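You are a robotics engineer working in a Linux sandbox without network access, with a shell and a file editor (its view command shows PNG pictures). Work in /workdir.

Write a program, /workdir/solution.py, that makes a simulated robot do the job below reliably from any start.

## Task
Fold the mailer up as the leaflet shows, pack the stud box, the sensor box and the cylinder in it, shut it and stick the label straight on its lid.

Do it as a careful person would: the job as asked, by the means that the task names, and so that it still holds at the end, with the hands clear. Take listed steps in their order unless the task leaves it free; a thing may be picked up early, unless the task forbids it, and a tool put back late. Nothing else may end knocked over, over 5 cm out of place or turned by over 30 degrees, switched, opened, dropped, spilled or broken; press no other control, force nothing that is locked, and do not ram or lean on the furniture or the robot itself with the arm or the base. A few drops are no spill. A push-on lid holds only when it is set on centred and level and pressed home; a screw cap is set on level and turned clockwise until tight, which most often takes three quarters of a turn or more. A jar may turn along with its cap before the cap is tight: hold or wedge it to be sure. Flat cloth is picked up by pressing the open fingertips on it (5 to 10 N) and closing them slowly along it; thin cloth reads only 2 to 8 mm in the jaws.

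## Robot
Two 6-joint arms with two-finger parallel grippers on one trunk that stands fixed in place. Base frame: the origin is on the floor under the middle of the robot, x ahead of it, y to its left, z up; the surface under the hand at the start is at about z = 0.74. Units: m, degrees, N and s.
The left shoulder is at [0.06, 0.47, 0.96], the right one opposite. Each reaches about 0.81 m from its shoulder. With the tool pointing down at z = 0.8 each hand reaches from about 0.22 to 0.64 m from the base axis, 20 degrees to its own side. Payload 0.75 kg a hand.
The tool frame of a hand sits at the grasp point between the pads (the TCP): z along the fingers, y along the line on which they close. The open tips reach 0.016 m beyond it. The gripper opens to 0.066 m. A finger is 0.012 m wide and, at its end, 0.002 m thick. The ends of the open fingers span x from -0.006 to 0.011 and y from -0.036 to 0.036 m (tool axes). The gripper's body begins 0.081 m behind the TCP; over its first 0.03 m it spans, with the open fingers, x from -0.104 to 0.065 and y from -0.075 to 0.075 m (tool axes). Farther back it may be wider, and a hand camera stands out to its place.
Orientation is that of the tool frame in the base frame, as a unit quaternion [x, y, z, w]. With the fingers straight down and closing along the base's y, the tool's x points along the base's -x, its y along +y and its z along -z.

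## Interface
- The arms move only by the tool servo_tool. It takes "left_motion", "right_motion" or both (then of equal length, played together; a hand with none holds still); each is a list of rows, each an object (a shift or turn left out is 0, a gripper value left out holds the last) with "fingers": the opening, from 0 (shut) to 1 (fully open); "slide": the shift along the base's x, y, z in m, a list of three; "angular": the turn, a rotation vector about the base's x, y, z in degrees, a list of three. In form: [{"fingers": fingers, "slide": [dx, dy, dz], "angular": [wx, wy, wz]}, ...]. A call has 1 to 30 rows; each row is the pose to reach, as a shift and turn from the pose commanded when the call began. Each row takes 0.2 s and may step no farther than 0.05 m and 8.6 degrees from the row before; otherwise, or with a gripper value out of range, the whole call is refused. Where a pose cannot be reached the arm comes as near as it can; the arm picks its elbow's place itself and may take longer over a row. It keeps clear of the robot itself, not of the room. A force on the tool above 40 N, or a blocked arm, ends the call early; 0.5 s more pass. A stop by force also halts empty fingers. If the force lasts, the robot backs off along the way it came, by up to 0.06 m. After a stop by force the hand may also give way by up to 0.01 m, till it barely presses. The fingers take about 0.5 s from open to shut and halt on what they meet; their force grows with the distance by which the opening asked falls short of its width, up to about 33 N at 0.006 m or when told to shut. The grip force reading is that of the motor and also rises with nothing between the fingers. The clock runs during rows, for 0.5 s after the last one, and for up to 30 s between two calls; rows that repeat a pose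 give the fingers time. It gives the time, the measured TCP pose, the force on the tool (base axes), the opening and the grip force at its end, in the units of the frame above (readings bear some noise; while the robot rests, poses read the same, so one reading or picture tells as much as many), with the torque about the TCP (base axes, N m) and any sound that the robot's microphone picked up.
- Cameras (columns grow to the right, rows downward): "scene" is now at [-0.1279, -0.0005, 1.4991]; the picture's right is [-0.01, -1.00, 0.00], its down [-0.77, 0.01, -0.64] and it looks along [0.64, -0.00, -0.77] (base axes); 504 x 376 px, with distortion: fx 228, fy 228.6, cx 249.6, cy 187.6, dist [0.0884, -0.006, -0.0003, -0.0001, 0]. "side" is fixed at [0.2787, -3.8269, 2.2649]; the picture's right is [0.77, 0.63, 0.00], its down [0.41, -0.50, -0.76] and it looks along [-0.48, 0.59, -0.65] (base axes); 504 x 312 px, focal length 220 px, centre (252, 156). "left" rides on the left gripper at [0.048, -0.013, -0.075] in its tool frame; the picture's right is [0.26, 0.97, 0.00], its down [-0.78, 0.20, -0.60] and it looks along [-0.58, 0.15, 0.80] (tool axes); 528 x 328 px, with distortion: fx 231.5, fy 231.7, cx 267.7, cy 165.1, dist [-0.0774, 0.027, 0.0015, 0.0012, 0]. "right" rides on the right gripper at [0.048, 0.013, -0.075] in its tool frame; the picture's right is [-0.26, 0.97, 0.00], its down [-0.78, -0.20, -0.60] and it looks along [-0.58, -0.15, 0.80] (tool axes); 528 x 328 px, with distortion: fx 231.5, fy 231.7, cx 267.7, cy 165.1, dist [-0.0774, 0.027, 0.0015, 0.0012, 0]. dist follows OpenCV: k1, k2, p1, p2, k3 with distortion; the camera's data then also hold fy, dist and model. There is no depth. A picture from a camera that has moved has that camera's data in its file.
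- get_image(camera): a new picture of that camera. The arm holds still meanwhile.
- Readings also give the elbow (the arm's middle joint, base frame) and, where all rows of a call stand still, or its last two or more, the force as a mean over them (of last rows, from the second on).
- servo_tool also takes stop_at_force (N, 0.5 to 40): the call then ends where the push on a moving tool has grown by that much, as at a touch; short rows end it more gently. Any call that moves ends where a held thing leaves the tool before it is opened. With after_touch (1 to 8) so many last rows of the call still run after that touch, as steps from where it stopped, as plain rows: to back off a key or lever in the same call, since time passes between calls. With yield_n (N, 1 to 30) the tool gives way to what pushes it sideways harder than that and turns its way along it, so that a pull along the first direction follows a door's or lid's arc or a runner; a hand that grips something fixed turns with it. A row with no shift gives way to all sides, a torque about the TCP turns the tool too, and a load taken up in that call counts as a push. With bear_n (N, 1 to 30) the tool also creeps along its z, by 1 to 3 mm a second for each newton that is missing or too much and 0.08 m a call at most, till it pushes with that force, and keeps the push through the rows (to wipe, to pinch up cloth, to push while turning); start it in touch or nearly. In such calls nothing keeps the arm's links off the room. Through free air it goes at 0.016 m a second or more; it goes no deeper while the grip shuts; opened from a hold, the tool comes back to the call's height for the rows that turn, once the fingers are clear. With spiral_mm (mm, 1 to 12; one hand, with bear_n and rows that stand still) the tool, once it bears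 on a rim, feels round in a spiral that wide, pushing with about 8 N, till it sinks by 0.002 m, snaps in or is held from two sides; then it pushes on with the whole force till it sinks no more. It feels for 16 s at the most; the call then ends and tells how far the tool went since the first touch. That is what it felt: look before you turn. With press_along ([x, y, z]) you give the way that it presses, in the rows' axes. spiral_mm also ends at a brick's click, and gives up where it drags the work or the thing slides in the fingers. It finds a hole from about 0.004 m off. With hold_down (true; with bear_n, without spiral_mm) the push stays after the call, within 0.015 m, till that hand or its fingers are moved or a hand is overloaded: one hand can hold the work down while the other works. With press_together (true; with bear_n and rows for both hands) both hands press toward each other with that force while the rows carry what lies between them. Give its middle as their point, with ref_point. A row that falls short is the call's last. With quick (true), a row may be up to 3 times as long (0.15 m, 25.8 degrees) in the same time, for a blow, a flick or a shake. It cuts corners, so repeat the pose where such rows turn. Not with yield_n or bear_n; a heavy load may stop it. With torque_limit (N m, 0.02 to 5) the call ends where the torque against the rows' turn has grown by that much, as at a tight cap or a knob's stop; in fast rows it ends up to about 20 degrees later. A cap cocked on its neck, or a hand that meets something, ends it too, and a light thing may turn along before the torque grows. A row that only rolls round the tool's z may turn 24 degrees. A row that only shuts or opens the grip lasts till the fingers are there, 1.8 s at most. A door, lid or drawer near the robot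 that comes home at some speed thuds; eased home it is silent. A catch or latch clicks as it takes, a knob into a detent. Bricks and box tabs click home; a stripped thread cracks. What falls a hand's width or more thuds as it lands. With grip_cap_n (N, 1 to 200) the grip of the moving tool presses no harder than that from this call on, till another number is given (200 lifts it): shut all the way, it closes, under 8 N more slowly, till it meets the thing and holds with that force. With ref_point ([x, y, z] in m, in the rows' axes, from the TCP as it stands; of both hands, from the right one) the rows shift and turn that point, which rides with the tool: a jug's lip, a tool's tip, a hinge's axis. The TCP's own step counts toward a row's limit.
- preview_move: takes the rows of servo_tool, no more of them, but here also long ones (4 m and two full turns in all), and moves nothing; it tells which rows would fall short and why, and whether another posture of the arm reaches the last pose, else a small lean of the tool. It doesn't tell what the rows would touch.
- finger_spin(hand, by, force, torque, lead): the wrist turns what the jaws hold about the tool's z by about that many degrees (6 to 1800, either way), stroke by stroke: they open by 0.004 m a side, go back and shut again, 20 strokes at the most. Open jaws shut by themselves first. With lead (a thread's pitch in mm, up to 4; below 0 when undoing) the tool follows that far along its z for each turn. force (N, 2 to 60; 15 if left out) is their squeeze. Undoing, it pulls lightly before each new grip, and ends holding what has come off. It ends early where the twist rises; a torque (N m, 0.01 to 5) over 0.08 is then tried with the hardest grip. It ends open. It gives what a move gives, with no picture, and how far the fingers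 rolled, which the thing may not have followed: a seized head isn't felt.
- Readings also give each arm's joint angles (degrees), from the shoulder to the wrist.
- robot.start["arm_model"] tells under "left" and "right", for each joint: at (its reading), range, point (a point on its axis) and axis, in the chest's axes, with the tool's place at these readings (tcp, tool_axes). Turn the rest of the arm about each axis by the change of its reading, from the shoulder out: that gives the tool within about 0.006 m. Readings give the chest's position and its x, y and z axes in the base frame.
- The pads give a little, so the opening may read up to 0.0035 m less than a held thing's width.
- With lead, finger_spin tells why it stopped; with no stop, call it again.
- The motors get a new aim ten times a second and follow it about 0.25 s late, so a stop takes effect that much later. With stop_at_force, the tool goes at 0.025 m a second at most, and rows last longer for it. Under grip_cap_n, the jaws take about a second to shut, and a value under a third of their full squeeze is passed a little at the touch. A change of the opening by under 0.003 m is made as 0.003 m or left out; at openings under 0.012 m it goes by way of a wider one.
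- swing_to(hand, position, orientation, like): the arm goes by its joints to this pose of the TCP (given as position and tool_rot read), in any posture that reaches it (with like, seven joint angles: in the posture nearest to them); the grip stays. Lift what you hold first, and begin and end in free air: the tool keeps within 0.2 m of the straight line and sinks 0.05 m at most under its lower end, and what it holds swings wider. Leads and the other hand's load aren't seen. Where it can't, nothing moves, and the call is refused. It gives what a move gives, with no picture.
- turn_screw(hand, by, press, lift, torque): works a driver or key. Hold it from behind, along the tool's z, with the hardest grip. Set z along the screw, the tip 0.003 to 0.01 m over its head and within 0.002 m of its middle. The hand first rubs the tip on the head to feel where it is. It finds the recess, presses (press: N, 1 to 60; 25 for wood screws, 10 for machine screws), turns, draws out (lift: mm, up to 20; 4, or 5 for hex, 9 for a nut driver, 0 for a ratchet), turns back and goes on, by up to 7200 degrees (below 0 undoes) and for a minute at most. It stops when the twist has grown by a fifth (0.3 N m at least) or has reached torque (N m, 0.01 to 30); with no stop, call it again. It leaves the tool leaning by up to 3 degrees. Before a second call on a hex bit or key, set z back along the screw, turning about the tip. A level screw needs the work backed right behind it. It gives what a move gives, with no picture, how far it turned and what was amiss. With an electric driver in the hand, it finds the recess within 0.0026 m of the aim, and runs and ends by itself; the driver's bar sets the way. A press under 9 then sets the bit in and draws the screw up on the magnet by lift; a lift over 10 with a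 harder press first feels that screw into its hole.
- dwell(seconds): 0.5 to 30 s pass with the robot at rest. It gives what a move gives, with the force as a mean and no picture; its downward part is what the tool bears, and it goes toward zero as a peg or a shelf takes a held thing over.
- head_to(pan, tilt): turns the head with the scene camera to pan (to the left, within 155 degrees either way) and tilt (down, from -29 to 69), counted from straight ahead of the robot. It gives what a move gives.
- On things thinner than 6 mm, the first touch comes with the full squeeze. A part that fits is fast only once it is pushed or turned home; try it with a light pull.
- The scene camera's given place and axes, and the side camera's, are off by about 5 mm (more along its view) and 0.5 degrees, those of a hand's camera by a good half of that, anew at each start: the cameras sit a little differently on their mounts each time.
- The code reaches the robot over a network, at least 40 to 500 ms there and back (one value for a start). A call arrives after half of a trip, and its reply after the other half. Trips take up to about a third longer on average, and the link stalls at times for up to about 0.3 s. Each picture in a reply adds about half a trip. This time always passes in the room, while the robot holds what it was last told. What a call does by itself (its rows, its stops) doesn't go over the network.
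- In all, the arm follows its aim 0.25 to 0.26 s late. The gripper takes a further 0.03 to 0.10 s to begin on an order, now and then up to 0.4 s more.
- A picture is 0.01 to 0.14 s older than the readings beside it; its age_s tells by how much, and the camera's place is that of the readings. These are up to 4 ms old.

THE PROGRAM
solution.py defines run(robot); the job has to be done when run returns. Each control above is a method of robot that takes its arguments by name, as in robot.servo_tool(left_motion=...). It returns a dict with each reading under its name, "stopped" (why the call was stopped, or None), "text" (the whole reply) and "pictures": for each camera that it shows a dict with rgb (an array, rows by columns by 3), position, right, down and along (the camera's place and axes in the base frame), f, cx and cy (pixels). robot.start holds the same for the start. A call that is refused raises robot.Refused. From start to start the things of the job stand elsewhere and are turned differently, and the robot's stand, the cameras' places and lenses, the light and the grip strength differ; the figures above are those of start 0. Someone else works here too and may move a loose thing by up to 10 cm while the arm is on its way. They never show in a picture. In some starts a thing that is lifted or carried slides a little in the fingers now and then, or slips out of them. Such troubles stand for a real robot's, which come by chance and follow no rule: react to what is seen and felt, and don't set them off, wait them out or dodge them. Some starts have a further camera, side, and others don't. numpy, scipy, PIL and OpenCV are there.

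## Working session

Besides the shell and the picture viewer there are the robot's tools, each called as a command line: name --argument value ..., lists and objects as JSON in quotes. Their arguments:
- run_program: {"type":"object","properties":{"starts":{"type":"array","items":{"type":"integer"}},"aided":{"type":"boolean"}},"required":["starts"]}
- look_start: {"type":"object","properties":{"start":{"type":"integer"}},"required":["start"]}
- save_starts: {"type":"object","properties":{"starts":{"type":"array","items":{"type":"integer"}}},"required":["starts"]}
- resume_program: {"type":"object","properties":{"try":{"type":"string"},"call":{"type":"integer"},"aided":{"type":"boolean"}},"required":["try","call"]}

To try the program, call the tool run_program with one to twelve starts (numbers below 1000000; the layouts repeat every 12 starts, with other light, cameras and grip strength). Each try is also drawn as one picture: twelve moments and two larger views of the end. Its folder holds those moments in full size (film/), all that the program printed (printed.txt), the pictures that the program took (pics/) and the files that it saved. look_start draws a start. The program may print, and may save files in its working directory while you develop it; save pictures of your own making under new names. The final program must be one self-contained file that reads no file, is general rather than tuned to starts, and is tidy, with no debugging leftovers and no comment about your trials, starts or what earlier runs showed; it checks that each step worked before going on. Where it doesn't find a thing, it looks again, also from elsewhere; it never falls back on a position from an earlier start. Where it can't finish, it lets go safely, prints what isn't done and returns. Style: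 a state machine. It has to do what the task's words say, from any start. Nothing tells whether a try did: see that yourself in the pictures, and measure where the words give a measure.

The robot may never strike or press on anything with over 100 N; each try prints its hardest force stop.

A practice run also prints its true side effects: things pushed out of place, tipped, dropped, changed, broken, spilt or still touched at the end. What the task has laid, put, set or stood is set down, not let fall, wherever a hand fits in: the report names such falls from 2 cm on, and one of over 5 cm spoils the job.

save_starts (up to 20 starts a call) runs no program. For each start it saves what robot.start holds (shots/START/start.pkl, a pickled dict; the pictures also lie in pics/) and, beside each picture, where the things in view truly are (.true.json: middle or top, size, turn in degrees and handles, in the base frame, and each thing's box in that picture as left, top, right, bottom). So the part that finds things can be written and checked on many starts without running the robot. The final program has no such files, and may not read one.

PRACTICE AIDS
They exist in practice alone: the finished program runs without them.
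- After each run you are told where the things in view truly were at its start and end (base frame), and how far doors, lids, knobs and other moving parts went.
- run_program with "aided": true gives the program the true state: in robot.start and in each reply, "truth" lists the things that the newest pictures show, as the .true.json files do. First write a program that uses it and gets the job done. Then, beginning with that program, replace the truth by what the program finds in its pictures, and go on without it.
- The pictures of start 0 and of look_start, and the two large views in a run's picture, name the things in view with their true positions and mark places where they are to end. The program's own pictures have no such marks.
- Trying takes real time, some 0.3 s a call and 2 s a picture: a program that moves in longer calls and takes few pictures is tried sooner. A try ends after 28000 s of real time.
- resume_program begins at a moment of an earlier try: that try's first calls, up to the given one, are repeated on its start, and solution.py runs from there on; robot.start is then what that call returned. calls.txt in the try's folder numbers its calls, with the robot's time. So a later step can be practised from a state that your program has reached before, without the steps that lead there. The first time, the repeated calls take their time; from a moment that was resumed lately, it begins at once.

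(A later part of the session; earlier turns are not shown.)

```bash
cd /workdir && sed -n 330,620p src/90_job.py; cat src/99_run.py
```

```text
            raise Trouble('the back wall did not swing over')
        self.left.go(at_lid(110, -60, twist=10), at_lid(128, -68, twist=5), at_lid(138, -72), speed=80)
        self.right.let_go([0, 0, 15], [-15, 160, 66])
        crease_back_wall(self.left)
        self.folds.update(back=73, lid=-48)
        self.look(self.both, back=73, lid=-48, left_back_ear=-12, right_back_ear=-12)
        if not self.stands('back'):
            raise Trouble('the back wall does not stand')
        return 'move up'

    def move_up(self):
        if self.stands('front'):
            return 'right ears'
        return 'front wall' if self.bring_to(self.station(0.405, 0.06)) else 'move up'

    def front_wall(self):
        if self.folds['front'] <= 17:
            self.hold_down(self.right, 9, 72, 50, attitude(-66, 4, 35), 0, (-7, 0, -26))
            self.lift(self.left, lift_front_wall, 17, front=30)
            self.right.let_go([0, 0, 12])
        else:
            self.right.travel([24, 112, 50], attitude(-90, 0, 35), 18)
        self.right.pin(24, 112, attitude(-90, 0, 35), 18, load=[-2, 0, -18])
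        push_front_wall(self.left)
        self.right.let_go([0, 40, 60])
        self.look(self.both, front=87, left_front_ear=-12, right_front_ear=-12)
        if not self.stands('front'):
            raise Trouble('the front wall does not stand')
        return 'right ears'

    def right_ears(self):
        self.hold_floor(self.left)
        self.fold_ears(self.right)
        self.left.let_go([0, 0, 80])
        self.left.travel(*WATCH_FOLDING, 66)
        return 'left side'

    def left_side(self):
        if self.is_locked('left'):
            return 'right side'
        self.hold_floor(self.right)
        self.fold_ears(self.left)
        self.crease_side(self.left, self.right)
        self.right.let_go([0, 0, 80])
        return 'left lock'

    def left_lock(self):
        for end in ('front', 'back'):
            ear = 'right %s ear' % end
            self.look(self.right, **{end: self.folds[end], ear: self.folds[ear]})
            upright_end_wall(self.right, end, self.folds[end], self.folds[ear])
            self.folds.update({end: 91, ear: 90})
            if end == 'back':
                self.look()
                self.lock_side(self.left, easer=self.right)
            self.right.relax()
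            self.right.grip(30)
            self.right.back_off(50)
        self.look(self.right, back=90, front=90)
        return 'right side'

    def right_side(self):
        if self.is_locked('right'):
            return 'pack'
        self.hold_box()
        self.mailer.place = self.station(0.355, 0.11)
        self.left.go(([0, 95, 37], astride()), speed=60)
        self.left.go(([0, 95, 35], astride()), speed=30, load=[0, 0, -3])
        self.look(self.right)
        self.fold_ears(self.right)
        self.crease_side(self.right, self.left)
        return 'right lock'

    def right_lock(self):
        self.lock_side(self.right)
        self.put_box()
        return 'pack'

    def pack(self):
        self.centre_box()
        items = self.bench.items
        for name, place in self.packed.items():
            items[name].place = self.mailer.place.absolute(place)
        if not all(thing.place for thing in items.values()):
            self.find_items()
        self.packed = {name: self.mailer.place.relative(thing.place) for name, thing in items.items()
                       if name in self.packed or self.is_inside(thing.place)}
        name = next((name for name in ITEMS if name not in self.packed), None)
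        if name is None:
            return 'flap'
        hand, x, axes = self.take_item(name)
        grip = grip_pose(x, axes)
        if not -15 < slant(grip) < 5:
            self.set_aside(hand)
            return 'pack'
        hand.go(([x, 0, 38], axes), carrying=True)
        items[name].place = None
        self.look()
        berth, axes = choose_berth(name, self.packed, grip)
        self.left.go(*way_into_box(self.left, berth, axes), speed=150, carrying=True)
        slid, sunk = self.eyes.find_held(name, hand.side, grip)
        point = berth + [-np.sign(axes[0, 0] * grip[1][0, 0]) * slid, 0, -min(sunk, 0) / 2]
        self.left.go((point + [0, 0, 20], axes), carrying=True)
        self.left.settle()
        self.left.go((point, axes), speed=40)
        self.release_item(self.left, 7)
        there = self.mailer.place.absolute(Place(4 * MM, berth[1] * MM, 0, CARD * MM))
        self.packed[name] = self.mailer.place.relative(self.eyes.find_item(name, [self.eyes.shoot(hand.side)], there) or there)
        return 'pack'

    def flap(self):
        self.look(self.both, lid=self.folds['lid'])
        if self.folds['lid'] > 20:
            return 'shut'
        self.centre_box()
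        if self.folds['flap'] < 55:
            fold_flap(self.left, self.folds['lid'])
            self.look(self.both, flap=72, lid=self.folds['lid'])
        if self.folds['flap'] < 55:
            raise Trouble('the flap does not stay bent')
        return 'wings'

    def wings(self):
        for stroke, angle, enough in ((bend_wings, 42, 22), (squeeze_wings, 93, 80)):
            sides = [side for side in SIDES if self.folds[side + ' wing'] < enough]
            if sides:
                stroke(Hand(self.hands, self.bench, self.mailer, *sides), self.folds['lid'])
                self.look(self.both, lid=self.folds['lid'], **{side + ' wing': angle for side in sides})
                self.centre_box()
            if any(self.folds[side + ' wing'] < enough for side in sides):
                raise Trouble('a wing does not stay up')
        return 'shut'

    def shut(self):
        if self.folds['lid'] < 64:
            swing_lid(self.left, self.folds['lid'], self.folds['flap'])
            self.folds.update(SPRUNG_LID)
            tuck_flap(self.left)
            self.folds.update(lid=71, flap=112)
        point, axes = on_lid_top(self.folds['lid'] - 1)
        self.right.travel(point + [0, 35, 45], axes, 0)
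        self.right.go((point, axes), speed=50)
        self.left.grip(self.left.opening() + 16)
        self.left.shift(-100 * self.left.axes()[:, 2] + [-10, 0, 15])
        self.right.go(*[on_lid_top(lid) for lid in np.linspace(self.folds['lid'], 91, 5)[1:]], speed=30)
        self.right.press([0, 0, -10])
        self.right.let_go([0, 0, 60])
        self.folds.update(SPRUNG_LID)
        self.look(self.both, lid=90, flap=90)
        if self.folds['lid'] < 84:
            raise Trouble('the lid does not stay shut')
        return 'take label'

    def take_label(self):
        self.rest()
        self.find_label()
        grasp, label = choose_label_grasp(self.hands, self.bench), self.bench.label
        hand = Hand(self.hands, self.bench, label, grasp.side)
        near, grip, lifted = grasp.taking()
        hand.travel(*near, 26)
        seen = self.eyes.find_label([self.eyes.shoot(grasp.side)], label.place, 20, 4 * MM)
        if not seen:
            raise Trouble('the label is not where it was')
        label.place = seen
        hand.go(grasp.step(0, back=30))
        hand.settle()
        hand.go(grip, speed=50)
        hand.grip(0, rows=5)
        hand.grip(0)
        if hand.opening() > 1.5:
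            raise Trouble('the fingers have met the feeder')
        self.grasp = grasp
        hand.go(lifted, speed=30)
        label.place = None
        if self.eyes.find_label([self.eyes.shoot(grasp.side)], seen, 8):
            self.grasp = None
            raise Trouble('the label has not left the feeder')
        return 'lay label'

    def lay_label(self):
        if not self.grasp:
            return 'press label'
        aim, goal = Thing(label_goal(self.mailer.place)), Thing()
        hand = Hand(self.hands, self.bench, aim, self.grasp.side)
        presser = (self.left if hand.side == 'right' else self.right).at(goal)
        above, *down, out, away = self.grasp.laying()
        hand.travel(*above)
        hand.settle()
        self.look(presser)
        goal.place = label_goal(self.mailer.place)
        if not goal.place.near(aim.place, 10, 5):
            return 'lay label'
        views = [self.eyes.shoot(name) for name in ('scene', presser.side)]
        hanging = self.eyes.find_held_label(views, aim.place, MIRROR[hand.side] @ above[0]) or aim.place
        aim.place = goal.place.absolute(hanging.relative(aim.place))
        hand.go(down[0])
        hand.settle()
        hand.go(*down[1:], speed=25)
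        presser.travel([0, 30, 50], DABBING, 50)
        dab(presser, 20)
        hand.grip(6)
        self.grasp = None
        hand.go(out, speed=25)
        hand.go(away)
        presser.let_go([0, 0, 15], [0, 30, 60])
        return 'press label'

    def press_label(self):
        self.look(self.both, lid=90)
        goal = label_goal(self.mailer.place)
        label = self.eyes.find_label([self.eyes.shoot(name) for name in ('scene', *SIDES)], goal, 28)
        if not label:
            return 'take label'
        presser = self.left.at(Thing(label))
        presser.travel([0, 20, 50], DABBING, 50)
        for y in (0, 20, 38, -20, -38):
            dab(presser, y)
            presser.let_go([0, 0, 15])
        return 'finish'

    def finish(self):
        self.look(self.both, lid=90)
        if self.folds['lid'] < 84:
            print('not done: the lid has come open')
        goal = label_goal(self.mailer.place)
        label = self.eyes.find_label([self.eyes.shoot(name) for name in ('scene', *SIDES)], goal, 28)
        if not (label and label.near(goal, 15, 5)):
            print('not done: the label is not straight in its place on the lid')
        self.rest()
        return 'done'

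    # ------------------------------------------------------------ troubles

    def let_go(self):
        """Sets down or lets go of what is held, but for the label, and draws the free hands back."""
        if self.held and self.left.opening() > 20:
            self.left.relax()
            self.left.at(Thing(self.held[1])).travel([self.held[2], 0, 34], self.held[3])
            self.set_down(self.held[1])
        elif self.held:
            self.bench.items[self.held[0]].place, self.held, self.left.arm.cargo = None, None, NO_CARGO
        for hand in sorted((self.left, self.right), key=Hand.opening, reverse=True):
            if not (self.grasp and self.grasp.side == hand.side):
                hand.relax()
                hand.grip(min(hand.opening() + 25, 66))
                hand.back_off(70)

    def recover(self):
        self.let_go()
        if self.mailer.place and not self.grasp:
            self.look(self.both, **{name: self.folds[name] for name in list(PANELS)[1:] if name not in self.bench.locked})

    def give_up(self):
        self.grasp = None
        for action in (self.let_go, self.rest):
            with contextlib.suppress(Trouble, self.hands.robot.Refused):
                action()
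        undone = ['the mailer is not folded up'] * (not self.is_locked('right'))
        undone += ['the %s is not packed' % name for name in ITEMS if name not in self.packed]
        undone += ['the lid is not shut'] * (not self.visits['take label']) + ['the label is not stuck on']
        print('not done: ' + '; '.join(undone))
        return 'done'

    def step(self, state):
        """Runs one state. After a trouble the hands let go and an earlier state takes over, but only so often."""
        self.visits[state] += 1
        try:
            if self.visits[state] > MOST_VISITS:
                raise Trouble('there is no headway')
            return getattr(self, state.replace(' ', '_'))()
        except (Trouble, self.hands.robot.Refused) as trouble:
            print('%s: %s' % (state, trouble))
        self.troubles[state] += 1
        if self.troubles[state] > MOST_TROUBLES:
            return self.give_up()
        with contextlib.suppress(Trouble, self.hands.robot.Refused):
            self.recover()
        return FALL_BACK.get(state, state)


def run(robot):
    job, state = Job(robot), 'survey'
    while state != 'done':
        state = job.step(state)
```

```bash
cd /workdir && cat src/30_view.py src/33_shape.py src/37_cal.py src/40_survey.py
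```

```text
# ---------------------------------------------------------------- pictures

BENCH_COLOUR = np.array([0.92, 1.0, 1.12])    # red, green and blue of the bench top in a balanced picture
DECK_EDGE = (0.140, 0.90)                     # x and z of the edge that hides the near bench from the scene camera
FINGER_HULL = np.array([(-2, 0, 16), (8.5, 0, 16), (-17, 1, -40), (-20, 5, -62), (10, 0, -62), (10, 32, -62), (12, 33, -42),
                        (26, 3, -44), (26, 25, -44), (26, 27, -56)])
TINTS = {'card': (0.14, 0.40), 'plain': (0.015, 0.13), 'orange': (0.1, 1.0)}


class View:
    """A picture, and where the arms were when it was taken."""

    def __init__(self, picture, arms, name, balance=1.0):
        self.name, self.arm = name, arms.get(name)
        self.lens = (picture['f'], picture.get('fy', picture['f']), picture['cx'], picture['cy'])
        self.dist = np.array(picture.get('dist', np.zeros(5)), float)
        if self.arm:
            self.q, self.camera = self.arm.q.copy(), self.arm.camera()
        else:
            axes = np.array([picture['right'], picture['down'], picture['along']]).T
            self.given = self.camera = np.array(picture['position']), Rotation.from_matrix(axes).as_matrix()
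        self.rgb = cv2.GaussianBlur(np.asarray(picture['rgb'], np.float32), (0, 0), 0.6) * np.float32(balance)
        self.gray = self.rgb.mean(2)
        self.tint = (self.rgb[..., 0] - self.rgb[..., 2]) / (3 * self.gray + 12)
        self.clear = self.unhidden(arms)

    def unhidden(self, arms):
        """Marks the pixels whose rays pass clear of both arms and of the robot's deck."""
        (c, R), (fx, fy, cx, cy), size = self.camera, self.lens, self.gray.shape[::-1]
        uv = np.stack(np.meshgrid(np.arange(1.5, size[0], 4), np.arange(1.5, size[1], 4)), -1)
        flat = cv2.undistortPoints(uv.reshape(-1, 1, 2), np.array([[fx, 0, cx], [0, fy, cy], [0, 0, 1]]), self.dist)[:, 0]
        rays = unit(np.c_[flat, np.ones(len(flat))]) @ R.T
        clear = (c[0] + rays[:, 0] * (DECK_EDGE[1] - c[2]) / rays[:, 2] > DECK_EDGE[0]) | bool(self.arm)
        for arm in arms.values():
            if arm is not self.arm:
                (middles,), radii = arm.spheres(arm.q, arm.width)
                along = rays @ (middles - c).T
                clear &= ((along < 0) | (((middles - c) ** 2).sum(1) - along ** 2 > (radii + 4 * MM) ** 2)).all(1)
        mask = cv2.resize(clear.reshape(uv.shape[:2]).astype(np.uint8), size, interpolation=cv2.INTER_NEAREST)
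        if self.arm:
            p, axes = self.arm.pose(self.q)
            for sign in (1, -1):
                finger = p + (FINGER_HULL * MM + [0, self.arm.width / 2, 0]) * [1, sign, 1] @ axes.T
                cv2.fillConvexPoly(mask, cv2.convexHull(np.round(self.project(finger)).astype(np.int32)), 0)
        return cv2.erode(mask, np.ones((5, 5))).astype(np.float32)

    def bench_balance(self):
        """The colour gains that give the bench top its known colour."""
        x, y = np.meshgrid(np.arange(0.2, 0.62, 0.01), np.arange(-0.45, 0.6, 0.01))
        uv = self.project(np.stack([x, y, np.full_like(x, TABLE)], -1))
        rgb = self.sample(self.rgb, uv)[self.sample(self.clear, uv) > 0.9] + 1
        warmth = rgb[:, 0] / rgb[:, 2]
        bench = np.median(rgb[warmth < np.percentile(warmth, 10) * 1.25], axis=0)
        return BENCH_COLOUR * bench[1] / bench

    def without(self, blocks):
        """The same view, with whatever these blocks cover counted as hidden."""
        view = copy.copy(self)
        view.clear = self.clear.copy()
        for middle, axes, half in blocks:
            corners = middle + (np.array(list(itertools.product((-1, 1), repeat=3))) * (half + 3 * MM)) @ axes.T
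            if np.all(unit(corners - self.camera[0]) @ self.camera[1][:, 2] > 0.3):
                cv2.fillConvexPoly(view.clear, cv2.convexHull(np.round(self.project(corners)).astype(np.int32)), 0)
        return view

    def colour(self, name):
        """From +1 where a pixel has a kind of colour to -1 where it has another; 0 where it is hidden or too dark."""
        if name == 'white':
            shade = self.rgb.min(2)
            return np.clip((shade / np.float32(np.percentile(shade, 99.5)) - 0.72) / 0.08, -1, 1) * self.clear
        low, high = TINTS[name]
        redness = self.rgb @ np.float32([1, -2, 1]) / (3 * self.gray + 12) - 0.06 if name == 'orange' else 1
        inside = np.clip(np.minimum(np.minimum(self.tint - low, high - self.tint), redness) / 0.03, -1, 1)
        if name == 'plain':
            inside = cv2.morphologyEx(inside, cv2.MORPH_OPEN, np.ones((3, 3)))
        return inside * np.clip((self.gray - (30 if name == 'plain' else 16) * (self.tint > -0.02)) / 12, 0, 1) * self.clear

    def project(self, points, camera=None):
        c, R = camera or self.camera
        X = (np.asarray(points) - c) @ R
        z = np.maximum(X[..., 2], 1e-3)
        x, y = X[..., 0] / z, X[..., 1] / z
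        k1, k2, p1, p2, _ = self.dist
        r2 = np.minimum(x * x + y * y, 4.0)
        g = 1 + k1 * r2 + k2 * r2 * r2
        fx, fy, cx, cy = self.lens
        return np.stack([fx * (x * g + 2 * p1 * x * y + p2 * (r2 + 2 * x * x)) + cx,
                         fy * (y * g + p1 * (r2 + 2 * y * y) + 2 * p2 * x * y) + cy], -1)

    def sample(self, image, uv):
        """The values of an image at rows of pixels; 0 outside it."""
        uv = np.clip(uv, -9, 9999).astype(np.float32).reshape(-1, uv.shape[-2], 2)
        return cv2.remap(image, uv, None, cv2.INTER_LINEAR)

    def normals(self, points, tangents, outward, camera=None):
        """Pixels of edge points and the edge's normals there, pointing outward."""
        uv = self.project(points, camera)
        t = unit(self.project(points + tangents * MM, camera) - uv)
        n = np.stack([t[:, 1], -t[:, 0]], -1)
        return uv, n * np.sign(((self.project(points + outward * MM, camera) - uv) * n).sum(1))[:, None]


def nudged(camera, change):
    """A camera's pose after a shift and a turn."""
    return camera[0] + change[:3], spin(change[3:]) @ camera[1]


def robust_step(J, r, scale, prior):
    """The step x that best makes J x = r, with outliers beyond scale, and its information matrix."""
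    x = np.zeros(J.shape[1])
    for _ in range(6):
        w = 1 / (1 + ((r - J @ x) / scale) ** 2)
        A = J.T @ (J * w[:, None])
        x = np.linalg.solve(A + prior, J.T @ (w * r))
    return x, A


# ---------------------------------------------------------------- shapes in pictures

class Shape:
    """Flat convex plates of one colour. They are posed by frames: a turn and a shift for each plate."""

    def __init__(self, colour, outlines, thickness, step, keep=lambda x, y: True):
        self.colour, self.half = colour, thickness / 2 * MM
        self.bounds = np.zeros((len(outlines), max(map(len, outlines)), 3))
        rows = []
        for plate, outline in enumerate(outlines):
            corners = np.array(outline, float)
            for k, (a, b) in enumerate(zip(corners, np.roll(corners, -1, 0))):
                along = unit(b - a)
                out = np.array([along[1], -along[0]])
                out *= np.sign(out @ (a - corners.mean(0)))
                self.bounds[plate, k] = (*out, -out @ a * MM)
                n = round(np.linalg.norm(b - a) / step)
                rows += [(plate, *p * MM, 0, *along, 0, *out, 0) for p in np.linspace(a, b, 2 * n + 1)[1::2] if keep(*p)]
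        rows = np.array(rows)
        self.plates, self.points, self.tangents, self.outward = rows[:, 0].astype(int), rows[:, 1:4], rows[:, 4:7], rows[:, 7:]

    def rim(self, frames, view, camera):
        """The edges that a view shows: their plates, points on those, ways along and across, and which lie on the outline."""
        (R, t), c = frames, camera[0]
        turns = R[self.plates]
        points, along, outward = (np.einsum('nij,nj->ni', turns, v) for v in (self.points, self.tangents, self.outward))
        rays = points + t[self.plates] - c
        across = unit(np.cross(along, rays))
        across *= np.where((across * outward).sum(1) < 0, -1, 1)[:, None]
        face = self.half * np.sign((across * turns[:, :, 2]).sum(1))[:, None]
        reach = np.linalg.norm(rays, axis=1)
        probes = (rays + face * turns[:, :, 2] + across * (2 * reach / view.lens[0])[:, None]) @ R
        eyes = np.einsum('pij,pi->pj', R, c - t)[:, None]
        s = -eyes[..., 2] / (probes[..., 2] + 1e-12)
        hits = (eyes + s[..., None] * probes)[..., :2] @ self.bounds[:, :, :2].transpose(0, 2, 1) + self.bounds[:, None, :, 2]
        behind = np.where((hits <= 0).all(2) & (s > 0), (s - 1) * reach, np.inf)
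        gap, backing = behind.min(0), behind.argmin(0)
        height, slant = (np.abs((R[backing, :, 2] * v).sum(1)) for v in (rays + c - t[backing], turns[:, :, 2]))
        seen = np.isinf(gap) | (gap > -5 * MM - 4 * reach / view.lens[0]) & ((slant < 0.9) | (height > 8 * MM))
        seen &= (rays @ camera[1][:, 2] > 0.03) & (np.abs((along * rays).sum(1)) < 0.95 * reach)
        return self.plates[seen], (self.points + face * [0, 0, 1])[seen], along[seen], across[seen], np.isinf(gap[seen])

    @staticmethod
    def placed(frames, plates, points):
        return np.einsum('nij,nj->ni', frames[0][plates], points) + frames[1][plates]

    def match(self, frames, view, colour, camera=None):
        """How well a view bears out the edges: the colour has to end at the outline, and the shade to change at the rest."""
        camera = camera or view.camera
        plates, points, along, across, outline = self.rim(frames, view, camera)
        if not len(plates):
            return 0.0
        points = self.placed(frames, plates, points)
        uv, n = view.normals(points, along, across, camera)
        pixel = np.linalg.norm(points - camera[0], axis=1) / view.lens[0]
        line = uv[:, None] + (np.maximum(3 * MM / pixel, 1.2)[:, None] * [-2.5, -1, 1, 2.5])[..., None] * n[:, None]
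        kind, shade = view.sample(colour, line), np.log(view.sample(view.gray, line) + 8)
        known = view.sample(view.clear, line).min(1)
        edge = np.where(outline, kind @ [0.25, 0.25, -0.25, -0.25] - 0.25,
                        np.minimum(np.abs(shade[:, 1] - shade[:, 2]) / 0.2, 1) * 0.5 * (kind.min(1) > 0) - 0.2)
        return float(known @ (edge + 0.5 * np.minimum(kind[:, 0], 0)))

    def edges(self, frames, view, camera, colour, radius):
        """Seeks the edges within a radius (m). Gives plates, points, pixels, normals, offsets and weights of those found."""
        plates, points, along, across, outline = self.rim(frames, view, camera)
        if not len(plates):
            return plates, points, np.zeros((0, 2)), np.zeros((0, 2)), np.zeros(0), np.zeros(0)
        world = self.placed(frames, plates, points)
        uv, n = view.normals(world, along, across, camera)
        pixel = np.linalg.norm(world - camera[0], axis=1) / view.lens[0]
        limit = np.clip(radius / pixel, 1.5, 20)
        s = np.arange(-np.ceil(limit.max()) - 2, np.ceil(limit.max()) + 2.1, 0.5)
        line = uv[:, None] + s[None, :, None] * n[:, None]
        kind, clear, rgb = (view.sample(image, line) for image in (colour, view.clear, view.rgb))
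        slope = np.linalg.norm(rgb[:, 5:-3] - rgb[:, 3:-5], axis=2)
        fits = np.where(outline[:, None], kind[:, 8:] < 0.1, (kind[:, 8:] > 0) & (slope > 0.08 * rgb[:, 4:-4].mean(2)))
        fits &= (kind[:, :-8] > 0.1) & (clear[:, 8:] > 0.9) & (np.abs(s[4:-4]) <= limit[:, None])
        score = slope * fits * np.exp(-0.5 * (s[4:-4] / limit[:, None]) ** 2)
        peak = np.clip(score.argmax(1), 1, score.shape[1] - 2)
        a, b, c = (slope[np.arange(len(peak)), peak + k] for k in (-1, 0, 1))
        offset = s[4:-4][peak] + 0.25 * np.clip((c - a) / np.maximum(2 * b - a - c, 1e-3), -2, 2)
        weight = np.where(outline, 1, 0.5) / np.hypot(0.4, 1.0 * MM / pixel)
        found = score.max(1) > 1.5
        return [v[found] for v in (plates, points, uv, n, offset, weight)]

    def fit(self, pose, mean, spread, views, radii, start=None, play=None):
        """The values, near mean, for which the frames pose(values) best fit the edges in the views.

        Each camera may shift and turn by its play. Also gives the cameras' changes and the information matrix."""
        count, colours = len(mean), [view.colour(self.colour) for view in views]
        spread = np.r_[spread, np.ravel([play or CAMERA_PLAY[view.name] for view in views])]
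        mean = np.r_[mean, np.zeros(6 * len(views))]
        x = mean.copy()
        x[:count] = x[:count] if start is None else start
        for radius in radii:
            frames, J, r = pose(x[:count]), [], []
            others = [pose(x[:count] + 1e-3 * step) for step in np.diag(spread[:count])]
            for k, (view, colour) in enumerate(zip(views, colours)):
                own = slice(count + 6 * k, count + 6 * k + 6)
                camera = nudged(view.camera, x[own])
                plates, points, uv, n, offset, weight = self.edges(frames, view, camera, colour, radius * MM)
                moves = [view.project(self.placed(f, plates, points), camera) for f in others]
                moves += [view.project(self.placed(frames, plates, points), nudged(view.camera, x[own] + 1e-3 * step))
                          for step in np.diag(spread[own])]
                rows = np.zeros((len(uv), len(x)))
                rows[:, np.r_[:count, own]] = (((np.array(moves) - uv) * n).sum(2) * weight * 1e3).T
                J.append(rows / SAMPLE_NOISE)
                r.append(offset * weight / SAMPLE_NOISE)
            J, r, z = np.vstack(J), np.concatenate(r), (x - mean) / spread
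            z, information = robust_step(J, r + J @ z, max(1.0, radius / 4) / SAMPLE_NOISE, np.eye(len(x)))
            x = mean + z * spread
        return x[:count], x[count:].reshape(-1, 6), information / np.outer(spread, spread)

    def seek(self, pose, place, views, reach, step, turns):
        """Tries the frames pose(place) at all shifts within reach (mm along x and y) and at several turns.

        Gives the share of the outline that fits at the best place, and that place."""
        xs, ys = (np.arange(-(r // step), r // step + 1) * step * MM for r in reach)
        shifts = np.stack(np.meshgrid(xs, ys, [0.0]), -1).reshape(-1, 1, 3)
        scores, shown = np.zeros((2, len(turns), len(shifts)))
        for view in views:
            size = 2 * int(4 * MM * view.lens[0] / np.linalg.norm(place.origin - view.camera[0])) + 1
            colour = cv2.morphologyEx(view.colour(self.colour), cv2.MORPH_CLOSE, np.ones((size, size)))
            for i, turn in enumerate(turns):
                frames = pose(place.shifted(0, 0, turn))
                plates, points, _, across, outline = self.rim(frames, view, view.camera)
                pick = np.flatnonzero(outline)[::1 + outline.sum() // 60]
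                points, across = self.placed(frames, plates[pick], points[pick]), across[pick] * 1.3 * step * MM
                if len(pick):
                    inner, outer = (view.project(shifts + points + d * across) for d in (-1, 1))
                    clear, inner, outer = view.sample(view.clear, outer), view.sample(colour, inner), view.sample(colour, outer)
                    scores[i] += (np.minimum(inner, -outer) * clear).mean(1)
                    shown[i] += clear.mean(1)
        scores /= shown + 0.2
        i, k = np.unravel_index(scores.argmax(), scores.shape)
        return scores[i, k], place.shifted(*shifts[k, 0, :2], turns[i])

    def refine(self, pose, place, views, radii, rise=0.0):
        """The place, near a given one, at which the frames pose(place) fit the views best."""
        change = self.fit(lambda x: pose(place.shifted(*x)), np.zeros(4), [0.01, 0.01, 5, rise + 1e-5], views, radii)[0]
        return place.shifted(*change)


def rectangle(length, width):
    return mirrored([(-length / 2, width / 2), (length / 2, width / 2)])


class Cuboid(Shape):
    """A block that stands on the bench; with no height, a sheet."""

    def __init__(self, colour, length, width, height):
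        faces = [(np.eye(3), [0, 0, height], length, width)]
        for s in (1, -1) if height else ():
            faces += [(rot('y', 90), [s * length / 2, 0, height / 2], height, width),
                      (rot('x', 90), [0, s * width / 2, height / 2], length, height)]
        super().__init__(colour, [rectangle(*face[2:]) for face in faces], 0, 6)
        self.turns, self.middles = (np.array([face[k] for face in faces]) for k in (0, 1))

    def at(self, place):
        return place.R @ self.turns, place.world(self.middles)


def mailer_frames(place, folds):
    R, t = map(np.array, zip(*panel_frames(folds).values()))
    return place.R @ R, place.world(t + R[:, :, 2] * CARD / 2)


SAMPLE_NOISE = 2.5                            # edge points err together, so each counts for less
CAMERA_PLAY = {name: [shift * MM] * 3 + [np.radians(turn)] * 3
               for name, shift, turn in (('scene', 1.5, 0.1), ('left', 1.5, 0.4), ('right', 1.5, 0.4))}
MAILER = Shape('card', [panel[3] for panel in PANELS.values()], CARD, 8,
               lambda x, y: not (abs(y) > 229 and 15 < abs(x) < 45 or x < -119 and abs(y) < 13))
ITEM_SHAPES = {name: Cuboid('orange' if name == 'sensor box' else 'plain', *size) for name, size in ITEMS.items()}
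LABEL_SHAPE = Cuboid('white', *LABEL, 0)


# ---------------------------------------------------------------- calibration

ARM_SPREAD = np.r_[np.radians([1.0, 1.0, 1.0, 3.0, 3.0, 3.0]), [0.03] * 3, [0.05] * 3, [0.001] * 3]
SCENE_SPREAD = np.r_[[0.005] * 3, np.radians([0.5] * 3)]


def finger_edges():
    """Points and tangents along the outline of the open fingers as their camera sees them."""
    corners = np.array([[-9.87, 35, -9], [-1.83, 33, 15.9], [8.41, 33.1, 15.9], [13.76, 43, -9]]) * MM
    spans = (np.linspace(0, 0.92, 8), np.linspace(0.2, 0.8, 6), np.linspace(0.08, 1, 8))
    points = np.vstack([a + f[:, None] * (b - a) for a, b, f in zip(corners, corners[1:], spans)])
    tangents = np.vstack([np.tile(unit(b - a), (len(f), 1)) for a, b, f in zip(corners, corners[1:], spans)])
    return np.vstack([points, points * [1, -1, 1]]), np.vstack([tangents, tangents * [1, -1, 1]])


def fit_mount(views):
    """How a hand camera sits on its mount, from the outline of its open fingers. Also the information matrix."""
    view, side = views[0], views[0].name
    gray = np.mean([v.gray for v in views], 0)
    points, tangents = finger_edges()
    middles = np.repeat(points.reshape(2, -1, 3).mean(1), len(points) // 2, 0)
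    x, prior = np.zeros(6), np.diag([1 / 0.003 ** 2] * 3 + [1 / 0.005 ** 2] * 3)

    def camera(x):
        return CAMERA_AT[side] + x[:3], CAMERA_AXES[side] @ spin(x[3:])

    for radius in (16, 10, 5, 2, 2):
        uv, n = view.normals(points, tangents, unit(points - middles), camera(x))
        s = np.arange(-radius - 1, radius + 1.01, 0.25)
        profile = view.sample(gray, uv[:, None] + s[None, :, None] * n[:, None])
        slope = (profile[:, 8:] - profile[:, :-8]) * (radius < 3 or profile[:, :-8] < np.median(profile[:, 0]) + 15)
        ok = slope.max(1) > 8
        J = np.array([((view.project(points, camera(x + e)) - uv) * n).sum(1) / 1e-5 for e in np.eye(6) * 1e-5]).T[ok]
        x, A = robust_step(J, s[4:-4][slope.argmax(1)][ok] + J @ x, max(0.5, radius / 3), prior)
    return x, A + prior


def fit_camera(view, frames, rough):
    """Where a camera was, from the mailer at a known place; with the weights of that pose and how well it fits."""
    view, colour = copy.copy(view), view.colour('card')
    if rough and view.arm:
        (c, R), wrist, best = view.camera, view.arm.pose(view.q)[0], np.zeros(3)

        def swung(turn):
            return wrist + spin(turn) @ (c - wrist), spin(turn) @ R

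        for step, n in ((2.0, 3), (0.8, 1)):
            grid = best + np.radians(step) * (np.indices((2 * n + 1,) * 3).reshape(3, -1).T - n)
            best = max(grid, key=lambda turn: MAILER.match(frames, view, colour, swung(turn)))
        view.camera = swung(best)
    _, (change,), information = MAILER.fit(lambda _: frames, [], [], [view], (14, 10, 6, 4, 3, 2) if rough else (6, 4, 2, 2),
                                           play=[0.02] * 3 + [0.08] * 3)
    camera = nudged(view.camera, change)
    spread = np.linalg.inv(information + np.eye(6)) + np.diag([0.0007 ** 2] * 3 + [0.002 ** 2] * 3) * (1 if view.arm else 0.1)
    return camera, np.linalg.inv(np.linalg.cholesky(spread)), MAILER.match(frames, view, colour, camera)


def fit_errors(arms, scene_error, sightings, place, mounts):
    """Fits the errors of both arms and of the scene camera, and the mailer's place, to the sightings.

    A sighting is a view, its camera's pose in the mailer's frame, and the weights of that pose."""
    def unpack(x):
        return {'left': x[:15], 'right': x[15:30]}, x[30:36], place.shifted(*x[36:])

    def errors(x):
        cals, scene, at = unpack(x)
        out = [x / spread] + [np.linalg.cholesky(A).T @ (cals[side][6:12] - m) for side, (m, A) in mounts.items()]
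        for view, (c, R), weights in sightings:
            c0, R0 = view.arm.camera(view.q, cals[view.name]) if view.arm else nudged(view.given, scene)
            out.append(weights @ np.r_[at.world(c) - c0, unspin(at.R @ R @ R0.T)])
        return np.concatenate(out)

    spread = np.r_[ARM_SPREAD, ARM_SPREAD, SCENE_SPREAD, 0.05, 0.05, 5]
    x = np.r_[arms['left'].cal, arms['right'].cal, scene_error, 0, 0, 0]
    for scale in (30, 6, 3, 3):
        r = errors(x)
        J = np.array([(r - errors(x + 1e-4 * step)) / 1e-4 for step in np.diag(spread)]).T
        x = x + spread * robust_step(J, r, scale, 1e-3 * np.eye(len(x)))[0]
    return unpack(x)


def survey_poses(side, place):
    """Poses from which a hand camera sees much of the flat blank, with the wrist held in different ways."""
    s = SIGN[side]
    middle = Place(np.clip(place.x, 0.30, 0.36), s * max(s * place.y, -0.05), 0)
    return [middle.pose([x, s * y, z], attitude(s * yaw, 0, s * lean)) for x, y, z, yaw, lean in
            ((0, 150, 125, -90, 0), (90, 110, 105, -135, 5), (10, 110, 85, -85, 30), (0, 60, 60, -60, 15),
             (-30, 70, 80, -5, 30))]


def overview_poses(side):
    """Poses from which a hand camera looks over its half of the bench."""
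    s = SIGN[side]
    return [Place(0, 0, 0).pose([380, s * y, 240], attitude(-90 * s, 0, s * lean)) for y, lean in ((260, 8), (400, 4), (520, -10))]
```

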